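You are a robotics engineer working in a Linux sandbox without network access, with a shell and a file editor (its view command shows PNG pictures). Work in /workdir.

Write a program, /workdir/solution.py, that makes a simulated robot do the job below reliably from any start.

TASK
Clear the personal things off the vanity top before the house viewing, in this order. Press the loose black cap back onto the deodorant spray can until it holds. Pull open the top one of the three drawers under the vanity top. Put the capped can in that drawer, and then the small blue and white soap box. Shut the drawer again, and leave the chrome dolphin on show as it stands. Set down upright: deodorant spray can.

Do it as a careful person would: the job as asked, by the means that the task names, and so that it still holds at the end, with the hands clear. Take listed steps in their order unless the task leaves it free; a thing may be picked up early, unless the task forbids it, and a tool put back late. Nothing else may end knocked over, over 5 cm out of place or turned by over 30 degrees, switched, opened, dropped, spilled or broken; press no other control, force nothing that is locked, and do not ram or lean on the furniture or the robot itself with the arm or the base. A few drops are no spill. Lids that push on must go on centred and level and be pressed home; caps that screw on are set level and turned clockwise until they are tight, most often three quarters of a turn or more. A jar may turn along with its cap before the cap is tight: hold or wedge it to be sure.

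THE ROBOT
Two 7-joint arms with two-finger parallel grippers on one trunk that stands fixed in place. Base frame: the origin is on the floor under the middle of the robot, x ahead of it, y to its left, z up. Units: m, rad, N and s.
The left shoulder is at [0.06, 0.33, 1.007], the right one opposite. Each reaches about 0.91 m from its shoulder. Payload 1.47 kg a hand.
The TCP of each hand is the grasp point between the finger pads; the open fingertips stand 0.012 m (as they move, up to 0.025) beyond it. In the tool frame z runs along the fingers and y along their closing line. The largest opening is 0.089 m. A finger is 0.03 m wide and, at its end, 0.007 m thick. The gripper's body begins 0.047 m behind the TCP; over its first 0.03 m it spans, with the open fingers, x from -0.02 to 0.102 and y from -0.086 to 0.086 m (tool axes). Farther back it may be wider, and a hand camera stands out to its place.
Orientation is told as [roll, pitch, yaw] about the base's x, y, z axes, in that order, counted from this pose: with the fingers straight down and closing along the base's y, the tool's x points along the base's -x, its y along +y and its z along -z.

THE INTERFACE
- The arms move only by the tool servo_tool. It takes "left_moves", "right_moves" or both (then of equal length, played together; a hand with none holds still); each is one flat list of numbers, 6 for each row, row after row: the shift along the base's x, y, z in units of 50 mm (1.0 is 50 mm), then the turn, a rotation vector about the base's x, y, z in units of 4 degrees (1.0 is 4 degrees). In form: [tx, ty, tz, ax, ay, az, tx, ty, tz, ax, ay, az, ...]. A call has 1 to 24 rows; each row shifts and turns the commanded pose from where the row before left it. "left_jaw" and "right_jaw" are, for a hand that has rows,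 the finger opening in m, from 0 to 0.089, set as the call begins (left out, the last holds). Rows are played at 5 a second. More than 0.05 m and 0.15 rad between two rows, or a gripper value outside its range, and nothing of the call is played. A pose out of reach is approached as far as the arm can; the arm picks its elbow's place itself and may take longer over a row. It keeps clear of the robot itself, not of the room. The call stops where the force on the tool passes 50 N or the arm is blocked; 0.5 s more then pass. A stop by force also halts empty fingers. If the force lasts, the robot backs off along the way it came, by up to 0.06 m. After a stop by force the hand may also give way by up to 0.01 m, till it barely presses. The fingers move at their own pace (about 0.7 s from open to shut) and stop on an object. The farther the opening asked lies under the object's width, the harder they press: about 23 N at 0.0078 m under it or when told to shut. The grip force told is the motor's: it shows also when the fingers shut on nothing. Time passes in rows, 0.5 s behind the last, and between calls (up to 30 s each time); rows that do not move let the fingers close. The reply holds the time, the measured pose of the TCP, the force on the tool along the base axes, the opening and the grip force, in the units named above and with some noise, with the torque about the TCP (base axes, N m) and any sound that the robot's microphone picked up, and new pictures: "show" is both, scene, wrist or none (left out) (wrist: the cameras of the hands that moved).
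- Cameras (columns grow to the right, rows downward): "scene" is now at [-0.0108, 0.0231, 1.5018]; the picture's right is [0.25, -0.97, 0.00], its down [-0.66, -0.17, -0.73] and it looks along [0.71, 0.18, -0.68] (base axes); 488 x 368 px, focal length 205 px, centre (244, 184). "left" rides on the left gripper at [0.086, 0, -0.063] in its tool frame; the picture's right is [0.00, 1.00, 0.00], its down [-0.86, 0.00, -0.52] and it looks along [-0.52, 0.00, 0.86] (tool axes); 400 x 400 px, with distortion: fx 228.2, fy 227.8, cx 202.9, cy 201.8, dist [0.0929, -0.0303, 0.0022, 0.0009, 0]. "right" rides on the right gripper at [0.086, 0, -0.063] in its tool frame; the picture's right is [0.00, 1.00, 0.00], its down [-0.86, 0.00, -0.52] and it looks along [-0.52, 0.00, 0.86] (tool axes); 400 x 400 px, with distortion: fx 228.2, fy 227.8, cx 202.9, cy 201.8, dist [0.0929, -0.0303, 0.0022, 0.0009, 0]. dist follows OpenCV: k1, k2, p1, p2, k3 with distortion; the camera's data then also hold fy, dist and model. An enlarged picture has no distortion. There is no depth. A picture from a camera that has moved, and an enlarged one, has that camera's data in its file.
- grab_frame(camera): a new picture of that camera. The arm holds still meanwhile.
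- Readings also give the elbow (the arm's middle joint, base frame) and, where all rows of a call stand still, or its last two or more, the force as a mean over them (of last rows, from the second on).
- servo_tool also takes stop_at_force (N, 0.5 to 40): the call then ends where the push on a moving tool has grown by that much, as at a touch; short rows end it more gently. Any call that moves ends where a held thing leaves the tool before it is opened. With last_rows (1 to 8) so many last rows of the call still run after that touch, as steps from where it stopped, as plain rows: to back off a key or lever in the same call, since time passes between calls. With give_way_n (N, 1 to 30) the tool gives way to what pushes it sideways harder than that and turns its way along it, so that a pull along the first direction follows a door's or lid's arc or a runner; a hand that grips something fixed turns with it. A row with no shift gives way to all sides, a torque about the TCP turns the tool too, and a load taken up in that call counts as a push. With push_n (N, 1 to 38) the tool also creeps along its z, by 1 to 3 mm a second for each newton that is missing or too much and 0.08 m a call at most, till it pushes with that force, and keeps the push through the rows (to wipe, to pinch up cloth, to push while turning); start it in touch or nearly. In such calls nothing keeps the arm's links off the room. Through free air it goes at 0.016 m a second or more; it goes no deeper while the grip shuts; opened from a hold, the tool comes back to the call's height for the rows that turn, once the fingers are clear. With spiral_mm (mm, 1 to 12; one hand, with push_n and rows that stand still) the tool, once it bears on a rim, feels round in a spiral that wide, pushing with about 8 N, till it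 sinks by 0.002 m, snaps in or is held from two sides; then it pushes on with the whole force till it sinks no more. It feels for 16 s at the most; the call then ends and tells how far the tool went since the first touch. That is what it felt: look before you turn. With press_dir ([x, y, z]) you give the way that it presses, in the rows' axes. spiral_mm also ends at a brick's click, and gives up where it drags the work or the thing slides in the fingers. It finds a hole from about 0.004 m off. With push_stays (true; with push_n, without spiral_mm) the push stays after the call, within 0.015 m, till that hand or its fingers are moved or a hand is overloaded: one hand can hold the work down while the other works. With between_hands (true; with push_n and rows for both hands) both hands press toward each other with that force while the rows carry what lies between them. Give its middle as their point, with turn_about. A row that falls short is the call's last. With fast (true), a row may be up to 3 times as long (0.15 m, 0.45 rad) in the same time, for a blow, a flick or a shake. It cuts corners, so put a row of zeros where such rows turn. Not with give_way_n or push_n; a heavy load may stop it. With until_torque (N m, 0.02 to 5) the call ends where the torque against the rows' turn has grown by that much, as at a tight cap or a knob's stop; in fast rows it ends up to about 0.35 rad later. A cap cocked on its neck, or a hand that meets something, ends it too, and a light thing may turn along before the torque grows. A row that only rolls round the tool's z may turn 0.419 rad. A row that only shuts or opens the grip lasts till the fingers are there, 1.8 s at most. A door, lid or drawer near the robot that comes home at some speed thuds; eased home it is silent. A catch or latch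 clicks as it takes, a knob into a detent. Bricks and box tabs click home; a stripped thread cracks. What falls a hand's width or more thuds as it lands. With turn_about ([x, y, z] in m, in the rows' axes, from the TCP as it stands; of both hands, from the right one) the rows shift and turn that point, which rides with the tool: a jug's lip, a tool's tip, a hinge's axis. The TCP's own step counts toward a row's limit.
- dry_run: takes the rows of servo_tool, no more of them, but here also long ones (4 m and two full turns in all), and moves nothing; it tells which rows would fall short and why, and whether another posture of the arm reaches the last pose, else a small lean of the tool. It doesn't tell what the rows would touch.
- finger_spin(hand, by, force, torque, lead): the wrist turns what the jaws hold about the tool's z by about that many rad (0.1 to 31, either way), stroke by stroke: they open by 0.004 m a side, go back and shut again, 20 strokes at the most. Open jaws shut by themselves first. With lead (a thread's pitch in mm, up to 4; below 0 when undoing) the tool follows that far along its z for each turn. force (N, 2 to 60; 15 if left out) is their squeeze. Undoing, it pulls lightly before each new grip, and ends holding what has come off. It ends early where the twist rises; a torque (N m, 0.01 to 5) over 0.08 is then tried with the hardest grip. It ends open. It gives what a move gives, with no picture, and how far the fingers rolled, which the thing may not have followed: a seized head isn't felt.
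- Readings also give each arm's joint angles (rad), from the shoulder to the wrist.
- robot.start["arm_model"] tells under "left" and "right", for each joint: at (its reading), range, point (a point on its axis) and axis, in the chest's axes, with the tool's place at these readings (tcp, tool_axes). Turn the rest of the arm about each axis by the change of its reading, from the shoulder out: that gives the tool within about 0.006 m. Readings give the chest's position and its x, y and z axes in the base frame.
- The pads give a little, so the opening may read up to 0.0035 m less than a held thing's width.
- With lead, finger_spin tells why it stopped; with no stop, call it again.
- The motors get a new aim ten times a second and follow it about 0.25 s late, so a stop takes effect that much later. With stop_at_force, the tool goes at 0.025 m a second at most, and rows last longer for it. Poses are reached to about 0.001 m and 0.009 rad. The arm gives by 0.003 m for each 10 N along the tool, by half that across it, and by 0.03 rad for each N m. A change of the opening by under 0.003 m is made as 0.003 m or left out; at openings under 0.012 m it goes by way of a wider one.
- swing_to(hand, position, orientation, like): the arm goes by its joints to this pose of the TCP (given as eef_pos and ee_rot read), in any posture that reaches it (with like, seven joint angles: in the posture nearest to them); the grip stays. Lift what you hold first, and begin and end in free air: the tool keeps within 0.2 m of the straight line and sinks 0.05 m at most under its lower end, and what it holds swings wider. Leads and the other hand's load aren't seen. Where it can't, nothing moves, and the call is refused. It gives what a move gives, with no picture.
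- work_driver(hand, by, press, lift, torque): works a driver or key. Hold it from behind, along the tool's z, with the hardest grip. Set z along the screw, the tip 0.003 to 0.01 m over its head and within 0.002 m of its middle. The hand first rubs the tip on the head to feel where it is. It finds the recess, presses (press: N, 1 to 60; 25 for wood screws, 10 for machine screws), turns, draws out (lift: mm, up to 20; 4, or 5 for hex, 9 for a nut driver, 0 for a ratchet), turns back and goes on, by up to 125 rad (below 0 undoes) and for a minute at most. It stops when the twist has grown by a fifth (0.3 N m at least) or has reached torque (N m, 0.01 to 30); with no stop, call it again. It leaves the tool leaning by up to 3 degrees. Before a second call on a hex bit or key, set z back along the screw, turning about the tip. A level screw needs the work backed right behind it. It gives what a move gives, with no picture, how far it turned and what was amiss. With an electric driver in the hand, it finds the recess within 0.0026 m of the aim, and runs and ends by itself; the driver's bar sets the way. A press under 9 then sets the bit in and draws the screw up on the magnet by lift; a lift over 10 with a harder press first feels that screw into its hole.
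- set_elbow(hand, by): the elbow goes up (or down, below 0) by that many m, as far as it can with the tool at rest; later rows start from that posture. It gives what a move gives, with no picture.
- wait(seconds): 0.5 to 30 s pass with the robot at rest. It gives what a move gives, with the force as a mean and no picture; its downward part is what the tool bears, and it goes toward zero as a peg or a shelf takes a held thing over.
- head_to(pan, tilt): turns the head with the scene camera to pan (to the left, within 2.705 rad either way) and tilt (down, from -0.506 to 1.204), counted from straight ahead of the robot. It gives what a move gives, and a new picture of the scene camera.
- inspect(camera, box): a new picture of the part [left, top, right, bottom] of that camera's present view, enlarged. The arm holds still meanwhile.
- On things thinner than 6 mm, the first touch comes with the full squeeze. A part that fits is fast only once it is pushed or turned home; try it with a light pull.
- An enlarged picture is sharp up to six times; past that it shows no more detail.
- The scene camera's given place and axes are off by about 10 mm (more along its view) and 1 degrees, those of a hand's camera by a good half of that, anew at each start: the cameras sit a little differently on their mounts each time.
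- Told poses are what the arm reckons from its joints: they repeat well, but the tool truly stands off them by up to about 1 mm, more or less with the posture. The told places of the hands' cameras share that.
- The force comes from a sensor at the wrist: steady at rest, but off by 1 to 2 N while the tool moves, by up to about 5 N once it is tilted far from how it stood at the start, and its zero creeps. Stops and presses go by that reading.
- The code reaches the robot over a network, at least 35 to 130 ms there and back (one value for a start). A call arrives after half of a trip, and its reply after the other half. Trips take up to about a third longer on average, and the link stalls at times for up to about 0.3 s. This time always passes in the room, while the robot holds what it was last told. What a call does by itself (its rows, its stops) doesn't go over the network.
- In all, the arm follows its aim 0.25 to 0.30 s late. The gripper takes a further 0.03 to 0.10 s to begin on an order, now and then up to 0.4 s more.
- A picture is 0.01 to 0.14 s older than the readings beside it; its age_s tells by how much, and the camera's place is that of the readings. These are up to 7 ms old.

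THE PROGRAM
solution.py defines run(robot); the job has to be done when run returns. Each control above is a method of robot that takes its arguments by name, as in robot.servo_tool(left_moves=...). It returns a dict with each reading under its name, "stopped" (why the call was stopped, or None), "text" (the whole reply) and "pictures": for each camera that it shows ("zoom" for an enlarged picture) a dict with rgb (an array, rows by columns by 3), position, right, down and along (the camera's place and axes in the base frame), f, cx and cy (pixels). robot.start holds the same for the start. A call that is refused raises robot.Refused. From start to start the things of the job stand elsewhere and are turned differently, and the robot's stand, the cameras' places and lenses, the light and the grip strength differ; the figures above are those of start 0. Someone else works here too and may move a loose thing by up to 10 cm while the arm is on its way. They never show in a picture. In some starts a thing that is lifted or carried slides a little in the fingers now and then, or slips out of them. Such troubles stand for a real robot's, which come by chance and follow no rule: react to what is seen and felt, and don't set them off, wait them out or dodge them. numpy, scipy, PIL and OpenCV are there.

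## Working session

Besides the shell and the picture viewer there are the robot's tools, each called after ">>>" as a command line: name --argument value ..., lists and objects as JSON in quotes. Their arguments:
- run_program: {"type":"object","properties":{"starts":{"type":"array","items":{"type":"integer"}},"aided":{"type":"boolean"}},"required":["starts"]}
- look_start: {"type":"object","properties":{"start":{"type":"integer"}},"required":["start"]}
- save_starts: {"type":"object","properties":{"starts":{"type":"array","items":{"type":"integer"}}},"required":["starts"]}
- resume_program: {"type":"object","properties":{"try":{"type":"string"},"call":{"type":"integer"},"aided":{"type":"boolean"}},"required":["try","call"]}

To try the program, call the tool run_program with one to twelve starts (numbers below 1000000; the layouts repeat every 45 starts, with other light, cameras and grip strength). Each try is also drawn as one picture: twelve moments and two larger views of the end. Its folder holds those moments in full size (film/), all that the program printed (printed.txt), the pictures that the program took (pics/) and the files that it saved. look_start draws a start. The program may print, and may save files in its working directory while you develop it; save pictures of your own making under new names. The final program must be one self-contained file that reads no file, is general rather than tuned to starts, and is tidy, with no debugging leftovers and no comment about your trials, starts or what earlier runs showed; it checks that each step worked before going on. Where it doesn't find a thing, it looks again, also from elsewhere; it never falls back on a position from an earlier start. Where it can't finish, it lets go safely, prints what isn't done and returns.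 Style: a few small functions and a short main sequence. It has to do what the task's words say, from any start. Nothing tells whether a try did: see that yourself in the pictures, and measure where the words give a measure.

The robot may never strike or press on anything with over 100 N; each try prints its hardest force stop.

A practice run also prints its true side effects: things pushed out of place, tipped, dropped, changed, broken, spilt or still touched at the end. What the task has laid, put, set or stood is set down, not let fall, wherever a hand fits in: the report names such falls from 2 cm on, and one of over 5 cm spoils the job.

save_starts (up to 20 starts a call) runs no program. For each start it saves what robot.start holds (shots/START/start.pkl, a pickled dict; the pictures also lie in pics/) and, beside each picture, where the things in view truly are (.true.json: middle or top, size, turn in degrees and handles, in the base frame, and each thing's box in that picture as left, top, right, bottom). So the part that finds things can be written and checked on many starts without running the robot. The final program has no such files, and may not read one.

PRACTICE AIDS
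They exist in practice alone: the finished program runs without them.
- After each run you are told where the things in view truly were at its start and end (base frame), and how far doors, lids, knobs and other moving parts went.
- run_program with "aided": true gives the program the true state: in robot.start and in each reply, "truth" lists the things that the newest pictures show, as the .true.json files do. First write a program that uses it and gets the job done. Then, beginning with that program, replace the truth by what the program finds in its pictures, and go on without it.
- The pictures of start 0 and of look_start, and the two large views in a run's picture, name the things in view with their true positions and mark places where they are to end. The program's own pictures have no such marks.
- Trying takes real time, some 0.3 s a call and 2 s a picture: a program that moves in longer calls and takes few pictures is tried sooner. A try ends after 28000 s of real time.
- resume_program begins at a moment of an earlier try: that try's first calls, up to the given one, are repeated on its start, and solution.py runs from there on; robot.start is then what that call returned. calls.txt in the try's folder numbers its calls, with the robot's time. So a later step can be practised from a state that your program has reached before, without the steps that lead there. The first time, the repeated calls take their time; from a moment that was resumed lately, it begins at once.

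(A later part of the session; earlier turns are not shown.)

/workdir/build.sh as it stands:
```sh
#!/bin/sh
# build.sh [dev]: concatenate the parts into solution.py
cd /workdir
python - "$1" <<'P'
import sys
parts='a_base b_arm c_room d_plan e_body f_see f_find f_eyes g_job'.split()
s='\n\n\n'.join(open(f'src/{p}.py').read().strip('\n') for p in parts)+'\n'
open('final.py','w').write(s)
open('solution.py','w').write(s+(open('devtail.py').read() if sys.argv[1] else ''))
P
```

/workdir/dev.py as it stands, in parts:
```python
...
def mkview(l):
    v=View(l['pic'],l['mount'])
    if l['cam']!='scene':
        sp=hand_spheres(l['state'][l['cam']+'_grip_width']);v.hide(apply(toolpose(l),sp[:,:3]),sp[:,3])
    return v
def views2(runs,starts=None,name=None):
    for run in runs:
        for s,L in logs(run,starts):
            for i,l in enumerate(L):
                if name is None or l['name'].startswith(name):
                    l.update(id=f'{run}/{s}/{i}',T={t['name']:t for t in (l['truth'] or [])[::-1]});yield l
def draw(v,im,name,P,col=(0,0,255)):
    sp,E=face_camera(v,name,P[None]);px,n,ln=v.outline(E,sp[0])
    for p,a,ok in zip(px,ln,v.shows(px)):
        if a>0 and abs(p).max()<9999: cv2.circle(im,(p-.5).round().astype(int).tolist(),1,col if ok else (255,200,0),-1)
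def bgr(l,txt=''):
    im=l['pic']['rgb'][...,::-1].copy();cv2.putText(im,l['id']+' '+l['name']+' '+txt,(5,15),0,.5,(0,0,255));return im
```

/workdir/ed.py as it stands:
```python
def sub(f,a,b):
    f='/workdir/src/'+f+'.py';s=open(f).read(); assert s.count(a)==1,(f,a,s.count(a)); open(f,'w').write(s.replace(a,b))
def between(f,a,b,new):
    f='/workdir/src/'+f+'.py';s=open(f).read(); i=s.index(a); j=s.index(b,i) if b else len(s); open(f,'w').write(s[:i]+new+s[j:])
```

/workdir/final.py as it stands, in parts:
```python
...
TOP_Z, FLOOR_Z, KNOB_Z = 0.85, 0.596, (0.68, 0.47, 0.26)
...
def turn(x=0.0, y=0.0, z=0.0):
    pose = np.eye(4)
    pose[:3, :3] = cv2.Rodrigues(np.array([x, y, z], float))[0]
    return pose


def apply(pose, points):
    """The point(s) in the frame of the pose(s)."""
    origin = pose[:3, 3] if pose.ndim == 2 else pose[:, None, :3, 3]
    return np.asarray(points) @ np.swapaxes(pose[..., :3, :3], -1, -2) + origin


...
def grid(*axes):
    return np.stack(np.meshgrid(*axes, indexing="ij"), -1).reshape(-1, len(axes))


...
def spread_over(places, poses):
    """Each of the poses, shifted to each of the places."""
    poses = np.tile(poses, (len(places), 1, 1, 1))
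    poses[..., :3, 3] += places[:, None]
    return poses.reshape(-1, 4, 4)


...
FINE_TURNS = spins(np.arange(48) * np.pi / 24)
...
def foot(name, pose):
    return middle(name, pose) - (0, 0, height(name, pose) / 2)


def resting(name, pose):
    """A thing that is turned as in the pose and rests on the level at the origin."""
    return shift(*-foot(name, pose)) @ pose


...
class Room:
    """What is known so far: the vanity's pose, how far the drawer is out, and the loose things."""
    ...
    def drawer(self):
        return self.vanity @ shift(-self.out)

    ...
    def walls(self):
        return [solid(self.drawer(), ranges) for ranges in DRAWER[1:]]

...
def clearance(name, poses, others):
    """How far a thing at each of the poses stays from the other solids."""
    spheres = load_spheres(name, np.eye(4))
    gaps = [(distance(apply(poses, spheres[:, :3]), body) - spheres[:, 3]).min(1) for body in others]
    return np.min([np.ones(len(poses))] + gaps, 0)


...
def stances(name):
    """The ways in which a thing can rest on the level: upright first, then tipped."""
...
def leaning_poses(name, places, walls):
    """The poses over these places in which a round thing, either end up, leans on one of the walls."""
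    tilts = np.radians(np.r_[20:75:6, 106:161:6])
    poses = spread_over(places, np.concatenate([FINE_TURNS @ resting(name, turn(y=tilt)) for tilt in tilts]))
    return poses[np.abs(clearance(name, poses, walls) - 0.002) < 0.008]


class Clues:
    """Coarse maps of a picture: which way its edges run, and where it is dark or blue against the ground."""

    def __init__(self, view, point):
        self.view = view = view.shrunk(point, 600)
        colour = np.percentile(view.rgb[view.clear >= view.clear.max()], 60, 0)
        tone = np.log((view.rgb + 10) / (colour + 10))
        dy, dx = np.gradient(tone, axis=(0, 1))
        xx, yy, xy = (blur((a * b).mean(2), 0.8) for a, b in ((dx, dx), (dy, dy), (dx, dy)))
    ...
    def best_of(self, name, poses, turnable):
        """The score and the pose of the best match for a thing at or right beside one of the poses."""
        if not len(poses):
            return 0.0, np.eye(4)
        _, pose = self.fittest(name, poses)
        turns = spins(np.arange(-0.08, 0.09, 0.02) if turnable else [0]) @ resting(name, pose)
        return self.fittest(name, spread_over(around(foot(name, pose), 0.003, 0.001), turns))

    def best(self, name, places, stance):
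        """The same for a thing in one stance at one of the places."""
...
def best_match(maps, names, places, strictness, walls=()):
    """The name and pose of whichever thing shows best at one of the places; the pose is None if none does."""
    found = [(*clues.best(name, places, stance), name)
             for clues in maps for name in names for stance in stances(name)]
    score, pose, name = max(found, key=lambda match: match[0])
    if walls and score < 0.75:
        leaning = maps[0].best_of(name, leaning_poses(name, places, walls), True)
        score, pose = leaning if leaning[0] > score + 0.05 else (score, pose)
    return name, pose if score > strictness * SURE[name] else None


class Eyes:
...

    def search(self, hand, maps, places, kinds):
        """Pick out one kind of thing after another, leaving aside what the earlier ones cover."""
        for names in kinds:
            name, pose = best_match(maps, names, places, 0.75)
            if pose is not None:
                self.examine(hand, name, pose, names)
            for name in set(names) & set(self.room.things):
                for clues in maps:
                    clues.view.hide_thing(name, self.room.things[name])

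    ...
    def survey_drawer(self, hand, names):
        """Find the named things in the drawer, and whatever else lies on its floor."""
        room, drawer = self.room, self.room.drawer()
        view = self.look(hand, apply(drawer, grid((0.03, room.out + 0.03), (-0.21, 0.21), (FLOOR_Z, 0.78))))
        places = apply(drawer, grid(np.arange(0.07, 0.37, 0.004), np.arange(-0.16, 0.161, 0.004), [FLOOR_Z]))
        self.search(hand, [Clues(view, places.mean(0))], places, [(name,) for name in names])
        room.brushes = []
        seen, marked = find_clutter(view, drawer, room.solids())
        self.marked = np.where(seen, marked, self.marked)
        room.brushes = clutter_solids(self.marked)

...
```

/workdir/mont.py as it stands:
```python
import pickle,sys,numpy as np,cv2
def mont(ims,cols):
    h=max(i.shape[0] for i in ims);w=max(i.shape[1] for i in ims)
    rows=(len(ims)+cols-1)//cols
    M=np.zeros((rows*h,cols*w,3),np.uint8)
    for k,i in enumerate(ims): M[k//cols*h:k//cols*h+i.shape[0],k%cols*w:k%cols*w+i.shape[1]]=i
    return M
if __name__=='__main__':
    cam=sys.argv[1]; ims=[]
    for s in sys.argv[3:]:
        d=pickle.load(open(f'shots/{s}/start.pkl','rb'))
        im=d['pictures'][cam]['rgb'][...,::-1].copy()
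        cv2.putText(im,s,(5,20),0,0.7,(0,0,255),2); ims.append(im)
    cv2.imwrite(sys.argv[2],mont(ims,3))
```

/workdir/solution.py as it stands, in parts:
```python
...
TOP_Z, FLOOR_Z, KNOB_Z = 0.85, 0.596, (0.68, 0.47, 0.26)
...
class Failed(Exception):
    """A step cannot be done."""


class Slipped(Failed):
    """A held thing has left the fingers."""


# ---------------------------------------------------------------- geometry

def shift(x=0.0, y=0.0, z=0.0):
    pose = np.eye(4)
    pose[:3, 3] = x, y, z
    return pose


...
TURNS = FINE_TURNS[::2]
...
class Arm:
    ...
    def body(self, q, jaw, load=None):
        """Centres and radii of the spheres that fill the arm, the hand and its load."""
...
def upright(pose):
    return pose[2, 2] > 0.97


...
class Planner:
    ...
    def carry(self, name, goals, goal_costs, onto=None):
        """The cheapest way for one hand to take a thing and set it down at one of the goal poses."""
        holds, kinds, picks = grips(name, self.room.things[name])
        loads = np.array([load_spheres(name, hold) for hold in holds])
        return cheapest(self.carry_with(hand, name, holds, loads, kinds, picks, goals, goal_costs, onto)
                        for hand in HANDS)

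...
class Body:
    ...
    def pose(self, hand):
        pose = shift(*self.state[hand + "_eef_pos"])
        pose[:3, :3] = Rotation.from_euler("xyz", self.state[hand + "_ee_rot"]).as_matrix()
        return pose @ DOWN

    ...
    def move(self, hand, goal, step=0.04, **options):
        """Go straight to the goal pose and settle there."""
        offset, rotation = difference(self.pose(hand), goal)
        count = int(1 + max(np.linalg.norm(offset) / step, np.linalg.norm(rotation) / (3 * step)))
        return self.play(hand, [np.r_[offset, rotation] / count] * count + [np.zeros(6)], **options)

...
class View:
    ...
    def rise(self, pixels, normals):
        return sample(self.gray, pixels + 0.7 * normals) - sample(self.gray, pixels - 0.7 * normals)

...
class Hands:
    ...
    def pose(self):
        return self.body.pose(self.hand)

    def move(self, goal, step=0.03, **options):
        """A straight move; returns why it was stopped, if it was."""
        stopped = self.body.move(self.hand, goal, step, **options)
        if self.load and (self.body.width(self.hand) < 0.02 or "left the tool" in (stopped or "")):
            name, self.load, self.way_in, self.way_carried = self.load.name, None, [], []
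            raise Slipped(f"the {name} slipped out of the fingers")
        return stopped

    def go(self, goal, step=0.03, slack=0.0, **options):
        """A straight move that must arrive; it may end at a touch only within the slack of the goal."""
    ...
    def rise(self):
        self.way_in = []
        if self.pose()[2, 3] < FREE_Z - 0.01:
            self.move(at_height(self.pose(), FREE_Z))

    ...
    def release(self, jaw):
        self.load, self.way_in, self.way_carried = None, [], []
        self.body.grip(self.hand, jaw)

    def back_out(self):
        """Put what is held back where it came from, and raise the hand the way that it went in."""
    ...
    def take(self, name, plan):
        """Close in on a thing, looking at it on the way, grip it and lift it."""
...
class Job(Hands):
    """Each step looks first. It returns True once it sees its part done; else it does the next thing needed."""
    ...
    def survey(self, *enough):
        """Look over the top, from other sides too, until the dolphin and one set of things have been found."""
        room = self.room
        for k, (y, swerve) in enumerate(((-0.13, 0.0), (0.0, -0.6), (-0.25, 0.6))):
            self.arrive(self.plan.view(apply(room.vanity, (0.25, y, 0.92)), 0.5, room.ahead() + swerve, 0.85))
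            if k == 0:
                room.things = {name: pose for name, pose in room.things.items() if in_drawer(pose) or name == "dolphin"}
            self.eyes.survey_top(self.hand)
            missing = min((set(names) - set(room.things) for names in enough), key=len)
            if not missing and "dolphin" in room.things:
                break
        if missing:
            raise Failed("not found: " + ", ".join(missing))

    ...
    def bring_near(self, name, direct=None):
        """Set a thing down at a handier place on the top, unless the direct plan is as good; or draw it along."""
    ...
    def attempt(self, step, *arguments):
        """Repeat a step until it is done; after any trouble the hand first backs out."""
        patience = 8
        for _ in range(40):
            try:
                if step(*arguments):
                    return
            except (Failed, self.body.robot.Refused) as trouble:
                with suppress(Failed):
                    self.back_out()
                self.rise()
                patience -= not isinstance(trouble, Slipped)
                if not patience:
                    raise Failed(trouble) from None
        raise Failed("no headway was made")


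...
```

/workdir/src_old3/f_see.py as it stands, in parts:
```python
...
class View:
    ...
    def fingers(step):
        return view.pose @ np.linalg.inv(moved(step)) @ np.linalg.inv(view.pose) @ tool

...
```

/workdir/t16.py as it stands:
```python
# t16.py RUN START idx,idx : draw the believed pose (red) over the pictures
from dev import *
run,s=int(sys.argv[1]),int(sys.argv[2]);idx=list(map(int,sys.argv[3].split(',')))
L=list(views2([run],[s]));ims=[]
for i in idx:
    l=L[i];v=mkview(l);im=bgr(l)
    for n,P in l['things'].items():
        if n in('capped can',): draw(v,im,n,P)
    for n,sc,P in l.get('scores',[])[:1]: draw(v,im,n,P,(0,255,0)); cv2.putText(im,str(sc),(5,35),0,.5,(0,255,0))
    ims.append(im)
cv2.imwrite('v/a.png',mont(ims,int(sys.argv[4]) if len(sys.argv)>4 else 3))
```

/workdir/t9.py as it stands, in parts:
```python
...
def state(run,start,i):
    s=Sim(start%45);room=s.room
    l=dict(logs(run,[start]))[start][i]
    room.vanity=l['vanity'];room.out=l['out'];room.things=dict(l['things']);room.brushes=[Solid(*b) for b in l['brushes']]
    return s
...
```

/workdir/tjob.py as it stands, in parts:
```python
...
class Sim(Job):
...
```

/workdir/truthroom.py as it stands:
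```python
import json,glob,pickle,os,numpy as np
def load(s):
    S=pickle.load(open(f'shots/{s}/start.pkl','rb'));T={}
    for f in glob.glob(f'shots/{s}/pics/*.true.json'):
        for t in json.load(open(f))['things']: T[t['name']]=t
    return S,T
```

View /workdir/v/a.png

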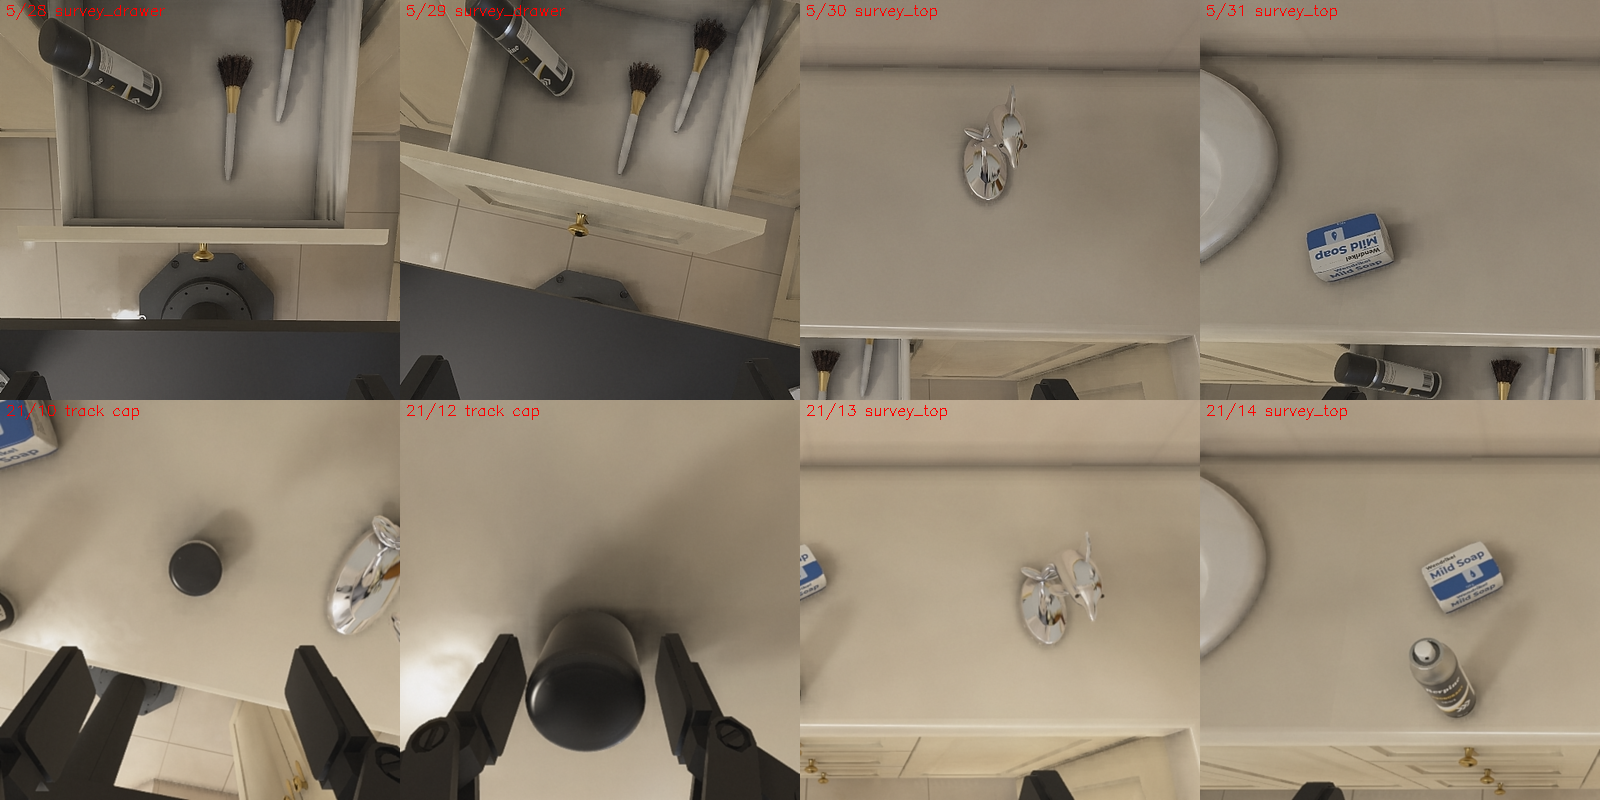

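View /workdir/runs/031_start21/film.png

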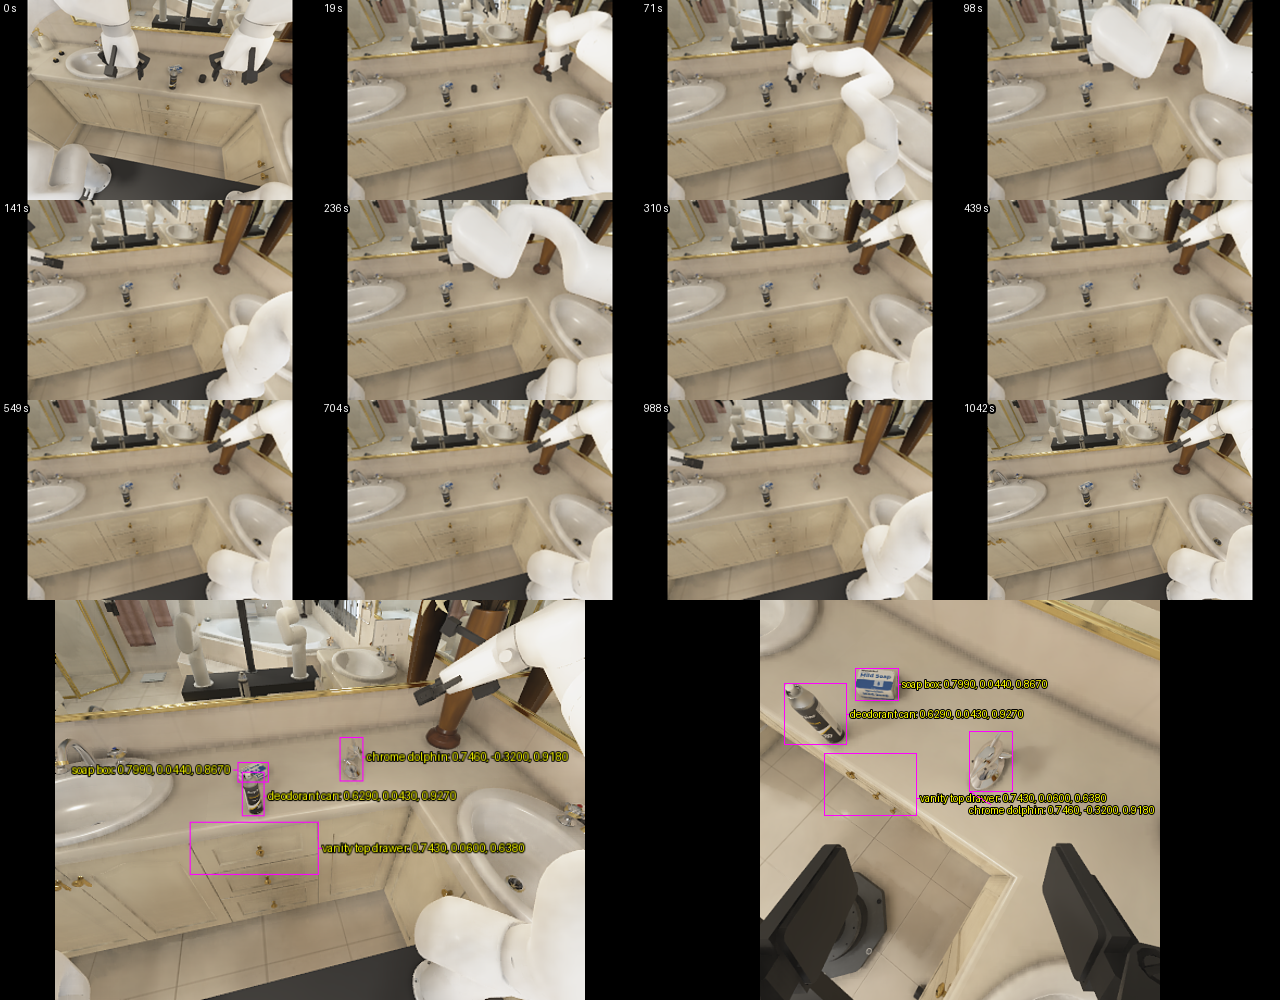

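```bash
cd /workdir && sed -n 34,50p runs/031_start21/calls.txt | cut -c1-260; for f in runs/0[12-3]*/notes.txt; do grep -H -A7 "FAILED the cap slipped" $f | grep -E "slipped|-> cap " | head -8 | cut -c1-140; done
```

```text
34 73.9 s servo_tool
35 73.9 s inspect
36 75.6 s servo_tool
37 76.8 s servo_tool
38 79.1 s servo_tool
39 80.7 s servo_tool
40 81.8 s servo_tool
41 83.8 s swing_to
42 85.6 s servo_tool
43 86.6 s servo_tool
44 86.6 s inspect
45 86.7 s inspect
46 98.2 s inspect
47 111.9 s inspect
48 114.7 s inspect
49 116.9 s swing_to
50 118.9 s swing_to
runs/022_start59/notes.txt:90 FAILED the cap slipped out of the fingers
runs/022_start59/notes.txt-104 #17 examine cap -> cap [0.184 0.028 0.85 ] 0.0 0.84 
runs/022_start59/notes.txt-133 #19 examine cap -> cap [0.181 0.03  0.85 ] -0.0 0.93 err [-1.  4.] tilt 90
runs/022_start59/notes.txt:329 FAILED the cap slipped out of the fingers
runs/022_start59/notes.txt-348 #43 examine cap -> cap [0.086 0.008 0.85 ] 0.0 0.86 err [ 0. -1.] tilt 90
runs/022_start59/notes.txt-379 #45 examine cap -> cap [0.084 0.009 0.85 ] 0.0 0.94 err [-0.  1.] tilt 90
runs/022_start59/notes.txt-402 #46 track cap -> cap [0.087 0.008 0.85 ] 0.0 0.9 err [ 0. -1.] tilt 90
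runs/022_start59/notes.txt:499 FAILED the cap slipped out of the fingers
runs/025_start48/notes.txt:80 FAILED the cap slipped out of the fingers
runs/025_start48/notes.txt-88 #17 examine cap -> cap [ 0.152 -0.205  0.85 ] 1.0 0.86 
runs/025_start48/notes.txt-120 #19 track cap -> cap [ 0.151 -0.205  0.85 ] 1.0 0.92 err [1. 1.] tilt 0
runs/031_start21/notes.txt:81 FAILED the cap slipped out of the fingers
```

```bash
cd /workdir && export OMP_NUM_THREADS=1 OPENBLAS_NUM_THREADS=1 && python - <<'E'
from ed import *
between('f_find','''    tilts = np.radians(np.r_[20:75:6''','''class Clues''','''    found = []
    for tilt in np.radians(np.r_[20:75:6, 106:161:6]):
        poses = spread_over(places, FINE_TURNS @ resting(name, turn(y=tilt)))
        found.append(poses[np.abs(clearance(name, poses, walls) - 0.002) < 0.008])
    return np.concatenate(found)


''')
sub('f_eyes','''    if walls and score < 0.75:''','''    if walls and name == "capped can" and score < 0.75 * strictness ** 2:''')
sub('f_eyes','''    def search(self, hand, maps, places, kinds):''','''    def search(self, hand, maps, places, kinds, walls=()):''')
sub('f_eyes','''best_match(maps, names, places, 0.75)''','''best_match(maps, names, places, 0.75, walls)''')
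sub('f_eyes','''places, [(name,) for name in names])''','''places, [(name,) for name in names], room.walls())''')
sub('f_eyes','''np.arange(0.07, 0.37, 0.004), np.arange(-0.16, 0.161, 0.004), [FLOOR_Z]''','''np.arange(0.07, 0.37, 0.005), np.arange(-0.16, 0.161, 0.005), [FLOOR_Z]''')
E
cat > t17.py <<'E'
from dev import *
run,s=int(sys.argv[1]),int(sys.argv[2]);L=list(views2([run],[s]));ims=[]
for i in map(int,sys.argv[3].split(',')):
    l=L[i];room=Room();room.vanity=l['vanity'];room.out=l['out'];v=mkview(l);n='capped can';t=time.time()
    places=apply(room.drawer(),grid(np.arange(0.07,0.37,0.005),np.arange(-0.16,0.161,0.005),[FLOOR_Z]));C=Clues(v,places.mean(0))
    print([round(C.best(n,places,st)[0],2) for st in stances(n)],time.time()-t)
    P=leaning_poses(n,places,room.walls());print(len(P),time.time()-t);sc,p=C.best_of(n,P,True);print(sc,time.time()-t,np.degrees(np.arccos(p[2,2])),apply(p,(0,0,.077))-l['T']['deodorant can']['centre'])
    im=bgr(l);draw(v,im,n,p);ims.append(im)
cv2.imwrite('v/a.png',mont(ims,4))
E
python t17.py 31 5 28,29,19; python - <<'E'
from tjob import *
for k in range(45):
    s=Sim(k);print(k,foot('can',np.linalg.inv(s.room.vanity)@s.room.things['can'])[:2].round(2),end='; ')
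E
```

```text
[np.float64(0.31), np.float64(0.36)] 2.5733444690704346
489241 8.117206573486328
0.7512897055483201 10.807199716567993 38.00000000000001 [-0.00013474  0.00177586 -0.0005473 ]
[np.float64(0.28), np.float64(0.32)] 2.5733354091644287
489241 8.142161130905151
0.5054539460233596 10.869635581970215 20.00000000000001 [0.00421993 0.01565298 0.00456482]
[np.float64(0.24), np.float64(0.34)] 2.5057952404022217
489241 7.822842597961426
0.34954891632704005 10.64395785331726 25.999999999999996 [-0.10971506 -0.04761437 -0.25127195]
0 [ 0.21 -0.1 ]; 1 [ 0.03 -0.16]; 2 [ 0.15 -0.3 ]; 3 [ 0.09 -0.1 ]; 4 [0.28 0.04]; 5 [ 0.1  -0.08]; 6 [ 0.21 -0.05]; 7 [0.24 0.06]; 8 [ 0.12 -0.29]; 9 [ 0.03 -0.29]; 10 [0.27 0.05]; 11 [ 0.16 -0.31]; 12 [ 0.27 -0.01]; 13 [ 0.08 -0.09]; 14 [0.2  0.08]; 15 [ 0.05 -0.14]; 16 [ 0.27 -0.01]; 17 [ 0.11 -0.13]; 18 [ 0.22 -0.15]; 19 [ 0.08 -0.03]; 20 [0.22 0.14]; 21 [ 0.05 -0.02]; 22 [ 0.38 -0.17]; 23 [ 0.23 -0.04]; 24 [ 0.12 -0.28]; 25 [ 0.05 -0.02]; 26 [ 0.12 -0.07]; 27 [ 0.11 -0.12]; 28 [ 0.3  -0.05]; 29 [ 0.06 -0.19]; 30 [ 0.2  -0.28]; 31 [ 0.11 -0.06]; 32 [0.1  0.18]; 33 [0.04 0.08]; 34 [ 0.14 -0.33]; 35 [0.12 0.04]; 36 [ 0.16 -0.06]; 37 [ 0.15 -0.1 ]; 38 [ 0.04 -0.17]; 39 [ 0.25 -0.22]; 40 [ 0.05 -0.12]; 41 [ 0.12 -0.04]; 42 [ 0.31 -0.17]; 43 [ 0.13 -0.  ]; 44 [ 0.27 -0.07]; 
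```

```bash
cd /workdir && cat > x4.py <<'E'
def _run(robot):
    J=Job(robot);n='cap';room=J.room;rng=np.random.default_rng(int(abs(robot.start['left_eef_pos'][0])*1e4)+SEED)
    J.attempt(J.find_drawers);V=np.linalg.inv(room.vanity);was=[]
    def ready():
        J.survey(('can','cap'))
        if was: p=V@room.things[n];print(' ->',(foot(n,p)[:2]-was.pop()).round(3),'axis z',p[2,2].round(1),end='')
        if upright(room.things[n]): return True
        print(f' [{J.body.state["t"]:.0f}]',end='');J.bring_near(n)
    for trial in range(COUNT):
        J.attempt(ready)
        try:
            plan=J.plan.carry(n,room.vanity@shift(.2,-.2,TOP_Z)@TURNS,np.zeros(24));J.take(n,plan)
            P=shift(z=rng.uniform(.15,.18))@plan.poses['place'];J.go(P);f=P[:3,3]
            J.move(shift(*f)@turn(*rng.normal(0,.1,2))@shift(*-f)@P);J.release(.064);J.rise();was.append(np.array([.2,-.2]));print(f'\ndrop {trial} t {J.body.state["t"]:.0f}',end='')
        except Failed as e: J.back_out();print('\nreal trouble',apply(V,J.pose()[:3,3]).round(2),end='')
    J.attempt(ready)
E
python - <<'E'
from ed import *
sub('g_job','''        patience = 8
''','''        patience = 8
''')
sub('g_job','''patience -= not isinstance(trouble, Slipped)
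                if not patience:''','''patience -= getattr(trouble, "weight", 1)
                if patience <= 0:''')
sub('g_job','''raise Failed("not found: "''','''raise Lost("not found: "''')
sub('a_base','''    """A step cannot be done."""
''','''    """A step cannot be done this way. The weight tells how much that speaks against trying again."""
    weight = 1
''')
sub('a_base','''    """A held thing has left the fingers."""
''','''    """A held thing has left the fingers."""
    weight = 0


class Lost(Failed):
    """A thing was not found from any side."""
    weight = 3
''')
E
./build.sh dev; cat resume_tail.py >> solution.py; sed 's/SEED/2/; s/COUNT/8/' x4.py >> solution.py; python -c "import ast;ast.parse(open('solution.py').read())"
```

```text
(no output)
```

>>> run_program --starts '[32,20]' --aided true

```text
start 32: the program ran to its end; ended at 834 s after 314 calls; force stops 0; side effects: deodorant/cap on the floor; deodorant/cap was dropped, not set down; picture: runs/032_start32/film.png
truly, at the start (base frame, m): deodorant can middle [0.633, 0.236, 0.927], turned 63.0 degrees; vanity top drawer middle [0.693, 0.06, 0.638], slid to 0.0 (shut 0.0, open 0.293); soap box middle [0.738, -0.028, 0.867], turned 27.0 degrees
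truly, at the end (base frame, m): deodorant can middle [0.633, 0.236, 0.927], turned 63.0 degrees; vanity top drawer middle [0.693, 0.06, 0.638], slid to 0.0 (shut 0.0, open 0.293); soap box middle [0.738, -0.028, 0.867], turned 27.0 degrees; chrome dolphin middle [0.697, -0.32, 0.918], turned -180.0 degrees
truly, parts that move: vanity top drawer slides from 0 (shut) to 293 (open) mm: 0 at the start, 0 to 0 on the way, 0 at the end; window basin hot tap turns from 0 (shut) to 90 (open) degrees: 0 at the start, 0 to 0 on the way, 0 at the end; side basin cold tap turns from 0 (shut) to 90 (open) degrees: 0 at the start, 0 to 0 on the way, 0 at the end; side basin hot tap turns from 0 (shut) to 90 (open) degrees: 0 at the start, 0 to 0 on the way, 0 at the end

drop 0 t 80 -> [-0.013 -0.099] axis z -0.0 [88] [181] [270]
drop 1 t 430 -> [-0. -0.] axis z 1.0
drop 2 t 484 trouble 571.7 #72 not found: cap
 trouble 689.3 #87 not found: cap
 trouble 805.7 #102 not found: cap
 trouble 833.9 #102 not found: cap
Traceback (most recent call last):
  File "solution.py", line 1740, in run
    try: _run(robot)
         ~~~~^^^^^^^
  File "solution.py", line 1771, in _run
    J.attempt(ready)
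    ~~~~~~~~~^^^^^^^
  File "solution.py", line 1675, in attempt
    raise Failed(trouble) from None
<run_path>.Failed: not found: cap
 t 833.9 pics 103 real 775

start 20: the program ran to its end; ended at 851 s after 335 calls; force stops 0; side effects: deodorant/cap was dropped, not set down; picture: runs/032_start20/film.png
truly, at the start (base frame, m): deodorant can middle [0.753, 0.155, 0.927], turned -24.0 degrees; vanity top drawer middle [0.693, 0.01, 0.638], slid to 0.0 (shut 0.0, open 0.293); soap box middle [0.6, -0.139, 0.867], turned 85.0 degrees; lid middle [0.68, -0.2, 0.871], turned 180.0 degrees
truly, at the end (base frame, m): deodorant can middle [0.753, 0.155, 0.927], turned -24.0 degrees; vanity top drawer middle [0.693, 0.01, 0.638], slid to 0.0 (shut 0.0, open 0.293); soap box middle [0.6, -0.139, 0.867], turned 85.0 degrees; chrome dolphin middle [0.734, -0.37, 0.918], turned 180.0 degrees; lid middle [0.926, -0.275, 0.871], turned -102.0 degrees
truly, parts that move: vanity top drawer slides from 0 (shut) to 293 (open) mm: 0 at the start, 0 to 0 on the way, 0 at the end; side basin cold tap turns from 0 (shut) to 90 (open) degrees: 0 at the start, 0 to 0 on the way, 0 at the end; side basin hot tap turns from 0 (shut) to 90 (open) degrees: 0 at the start, 0 to 0 on the way, 0 at the end

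drop 0 t 77 -> [ 0.064 -0.075] axis z -1.0 [84] [155]
drop 1 t 305 -> [ 0.201 -0.125] axis z -0.0 [313] [401] trouble 448.0 #55 the fingers did not meet the cap
 [459] trouble 505.6 #62 the fingers did not meet the cap
 [518] trouble 564.0 #69 the fingers did not meet the cap
 [574] trouble 620.3 #76 the fingers did not meet the cap
 [631] trouble 677.2 #83 the fingers did not meet the cap
 [688] trouble 735.0 #90 the fingers did not meet the cap
 [746] trouble 790.3 #97 the fingers did not meet the cap
 [801] trouble 846.4 #104 the fingers did not meet the cap
 trouble 850.6 #104 the fingers did not meet the cap
Traceback (most recent call last):
  File "solution.py", line 1740, in run
    try: _run(robot)
         ~~~~^^^^^^^
  File "solution.py", line 1771, in _run
    J.attempt(ready)
    ~~~~~~~~~^^^^^^^
  File "solution.py", line 1675, in attempt
    raise Failed(trouble) from None
<run_path>.Failed: the fingers did not meet the cap
 t 850.6 pics 105 real 749
```

```bash
cd /workdir && export OMP_NUM_THREADS=1 OPENBLAS_NUM_THREADS=1 && sed -n '/^30[0-9]/,/^520/p' runs/032_start20/notes.txt | cut -c1-150 | head -40; sed -i "s/if n in('capped can',)/if n in('capped can','cap')/" t16.py; python t16.py 32 20 45,46,47,52,53,54,55,61,62
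```

```text
304 heard thud
313 #43 examine can -> can [0.225 0.146 0.85 ] 1.0 0.66 err [3. 2.] tilt 0
313 #44 examine soap box -> soap box [ 0.069 -0.149  0.85 ] 1.0 0.77 err [1. 0.] tilt 0
313 #45 examine cap -> cap [ 0.401 -0.325  0.85 ] -0.0 0.71 
313 #46 examine dolphin -> dolphin [ 0.203 -0.379  0.85 ] 1.0 0.71 
355 #47 examine cap -> cap [ 0.402 -0.332  0.85 ] -0.0 0.83 err [ 2. -8.] tilt 90
355 carry cap None
355 carry cap None
355 drag cap ('right', 28.2, [1.15])
376 #48 track cap -> cap [ 0.401 -0.322  0.85 ] -0.0 0.71 err [1. 1.] tilt 90
385 lower -0.001 [ 0.6  0.  -1. ]
389 push 5 [array([3.9, 2.8, 0.7])]
401 #51 examine can -> can [0.225 0.146 0.85 ] 1.0 0.66 err [3. 2.] tilt 0
401 #52 examine soap box -> soap box [ 0.069 -0.149  0.85 ] 1.0 0.77 err [1. 0.] tilt 0
401 #53 examine cap -> cap [ 0.397 -0.285  0.85 ] -1.0 0.94 
401 #54 examine dolphin -> dolphin [ 0.203 -0.379  0.85 ] 1.0 0.72 
401 carry cap None
401 drag cap ('right', 1.3, [1.0])
438 #55 track cap -> cap [ 0.395 -0.286  0.85 ] -1.0 0.86 err [1. 1.] tilt 180
448 lower inf [ 0.3  0.3 -9.5]
448 FAILED the fingers did not meet the cap
459 #58 examine can -> can [0.224 0.146 0.85 ] 1.0 0.65 err [3. 2.] tilt 0
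459 #59 examine soap box -> soap box [ 0.069 -0.149  0.85 ] 1.0 0.77 err [1. 0.] tilt 0
459 #60 examine cap -> cap [ 0.397 -0.286  0.85 ] -1.0 0.94 
459 #61 examine dolphin -> dolphin [ 0.202 -0.379  0.85 ] 1.0 0.73 
459 carry cap None
459 drag cap ('right', 1.2, [1.0])
496 #62 track cap -> cap [ 0.395 -0.286  0.85 ] -1.0 0.86 err [1. 0.] tilt 180
506 lower inf [ 0.3  1.  -9.4]
506 FAILED the fingers did not meet the cap
518 #65 examine can -> can [0.224 0.146 0.85 ] 1.0 0.67 err [2. 2.] tilt 0
518 #66 examine soap box -> soap box [ 0.069 -0.149  0.85 ] 1.0 0.77 err [1. 0.] tilt 0
518 #67 examine cap -> cap [ 0.396 -0.286  0.85 ] -1.0 0.94 
518 #68 examine dolphin -> dolphin [ 0.202 -0.379  0.85 ] 1.0 0.72 
518 carry cap None
518 drag cap ('right', 1.2, [1.0])
554 #69 track cap -> cap [ 0.395 -0.286  0.85 ] -1.0 0.87 err [1. 0.] tilt 180
564 lower inf [ 0.2  0.2 -9. ]
564 FAILED the fingers did not meet the cap
574 #72 examine can -> can [0.224 0.146 0.85 ] 1.0 0.66 err [2. 2.] tilt 0
```

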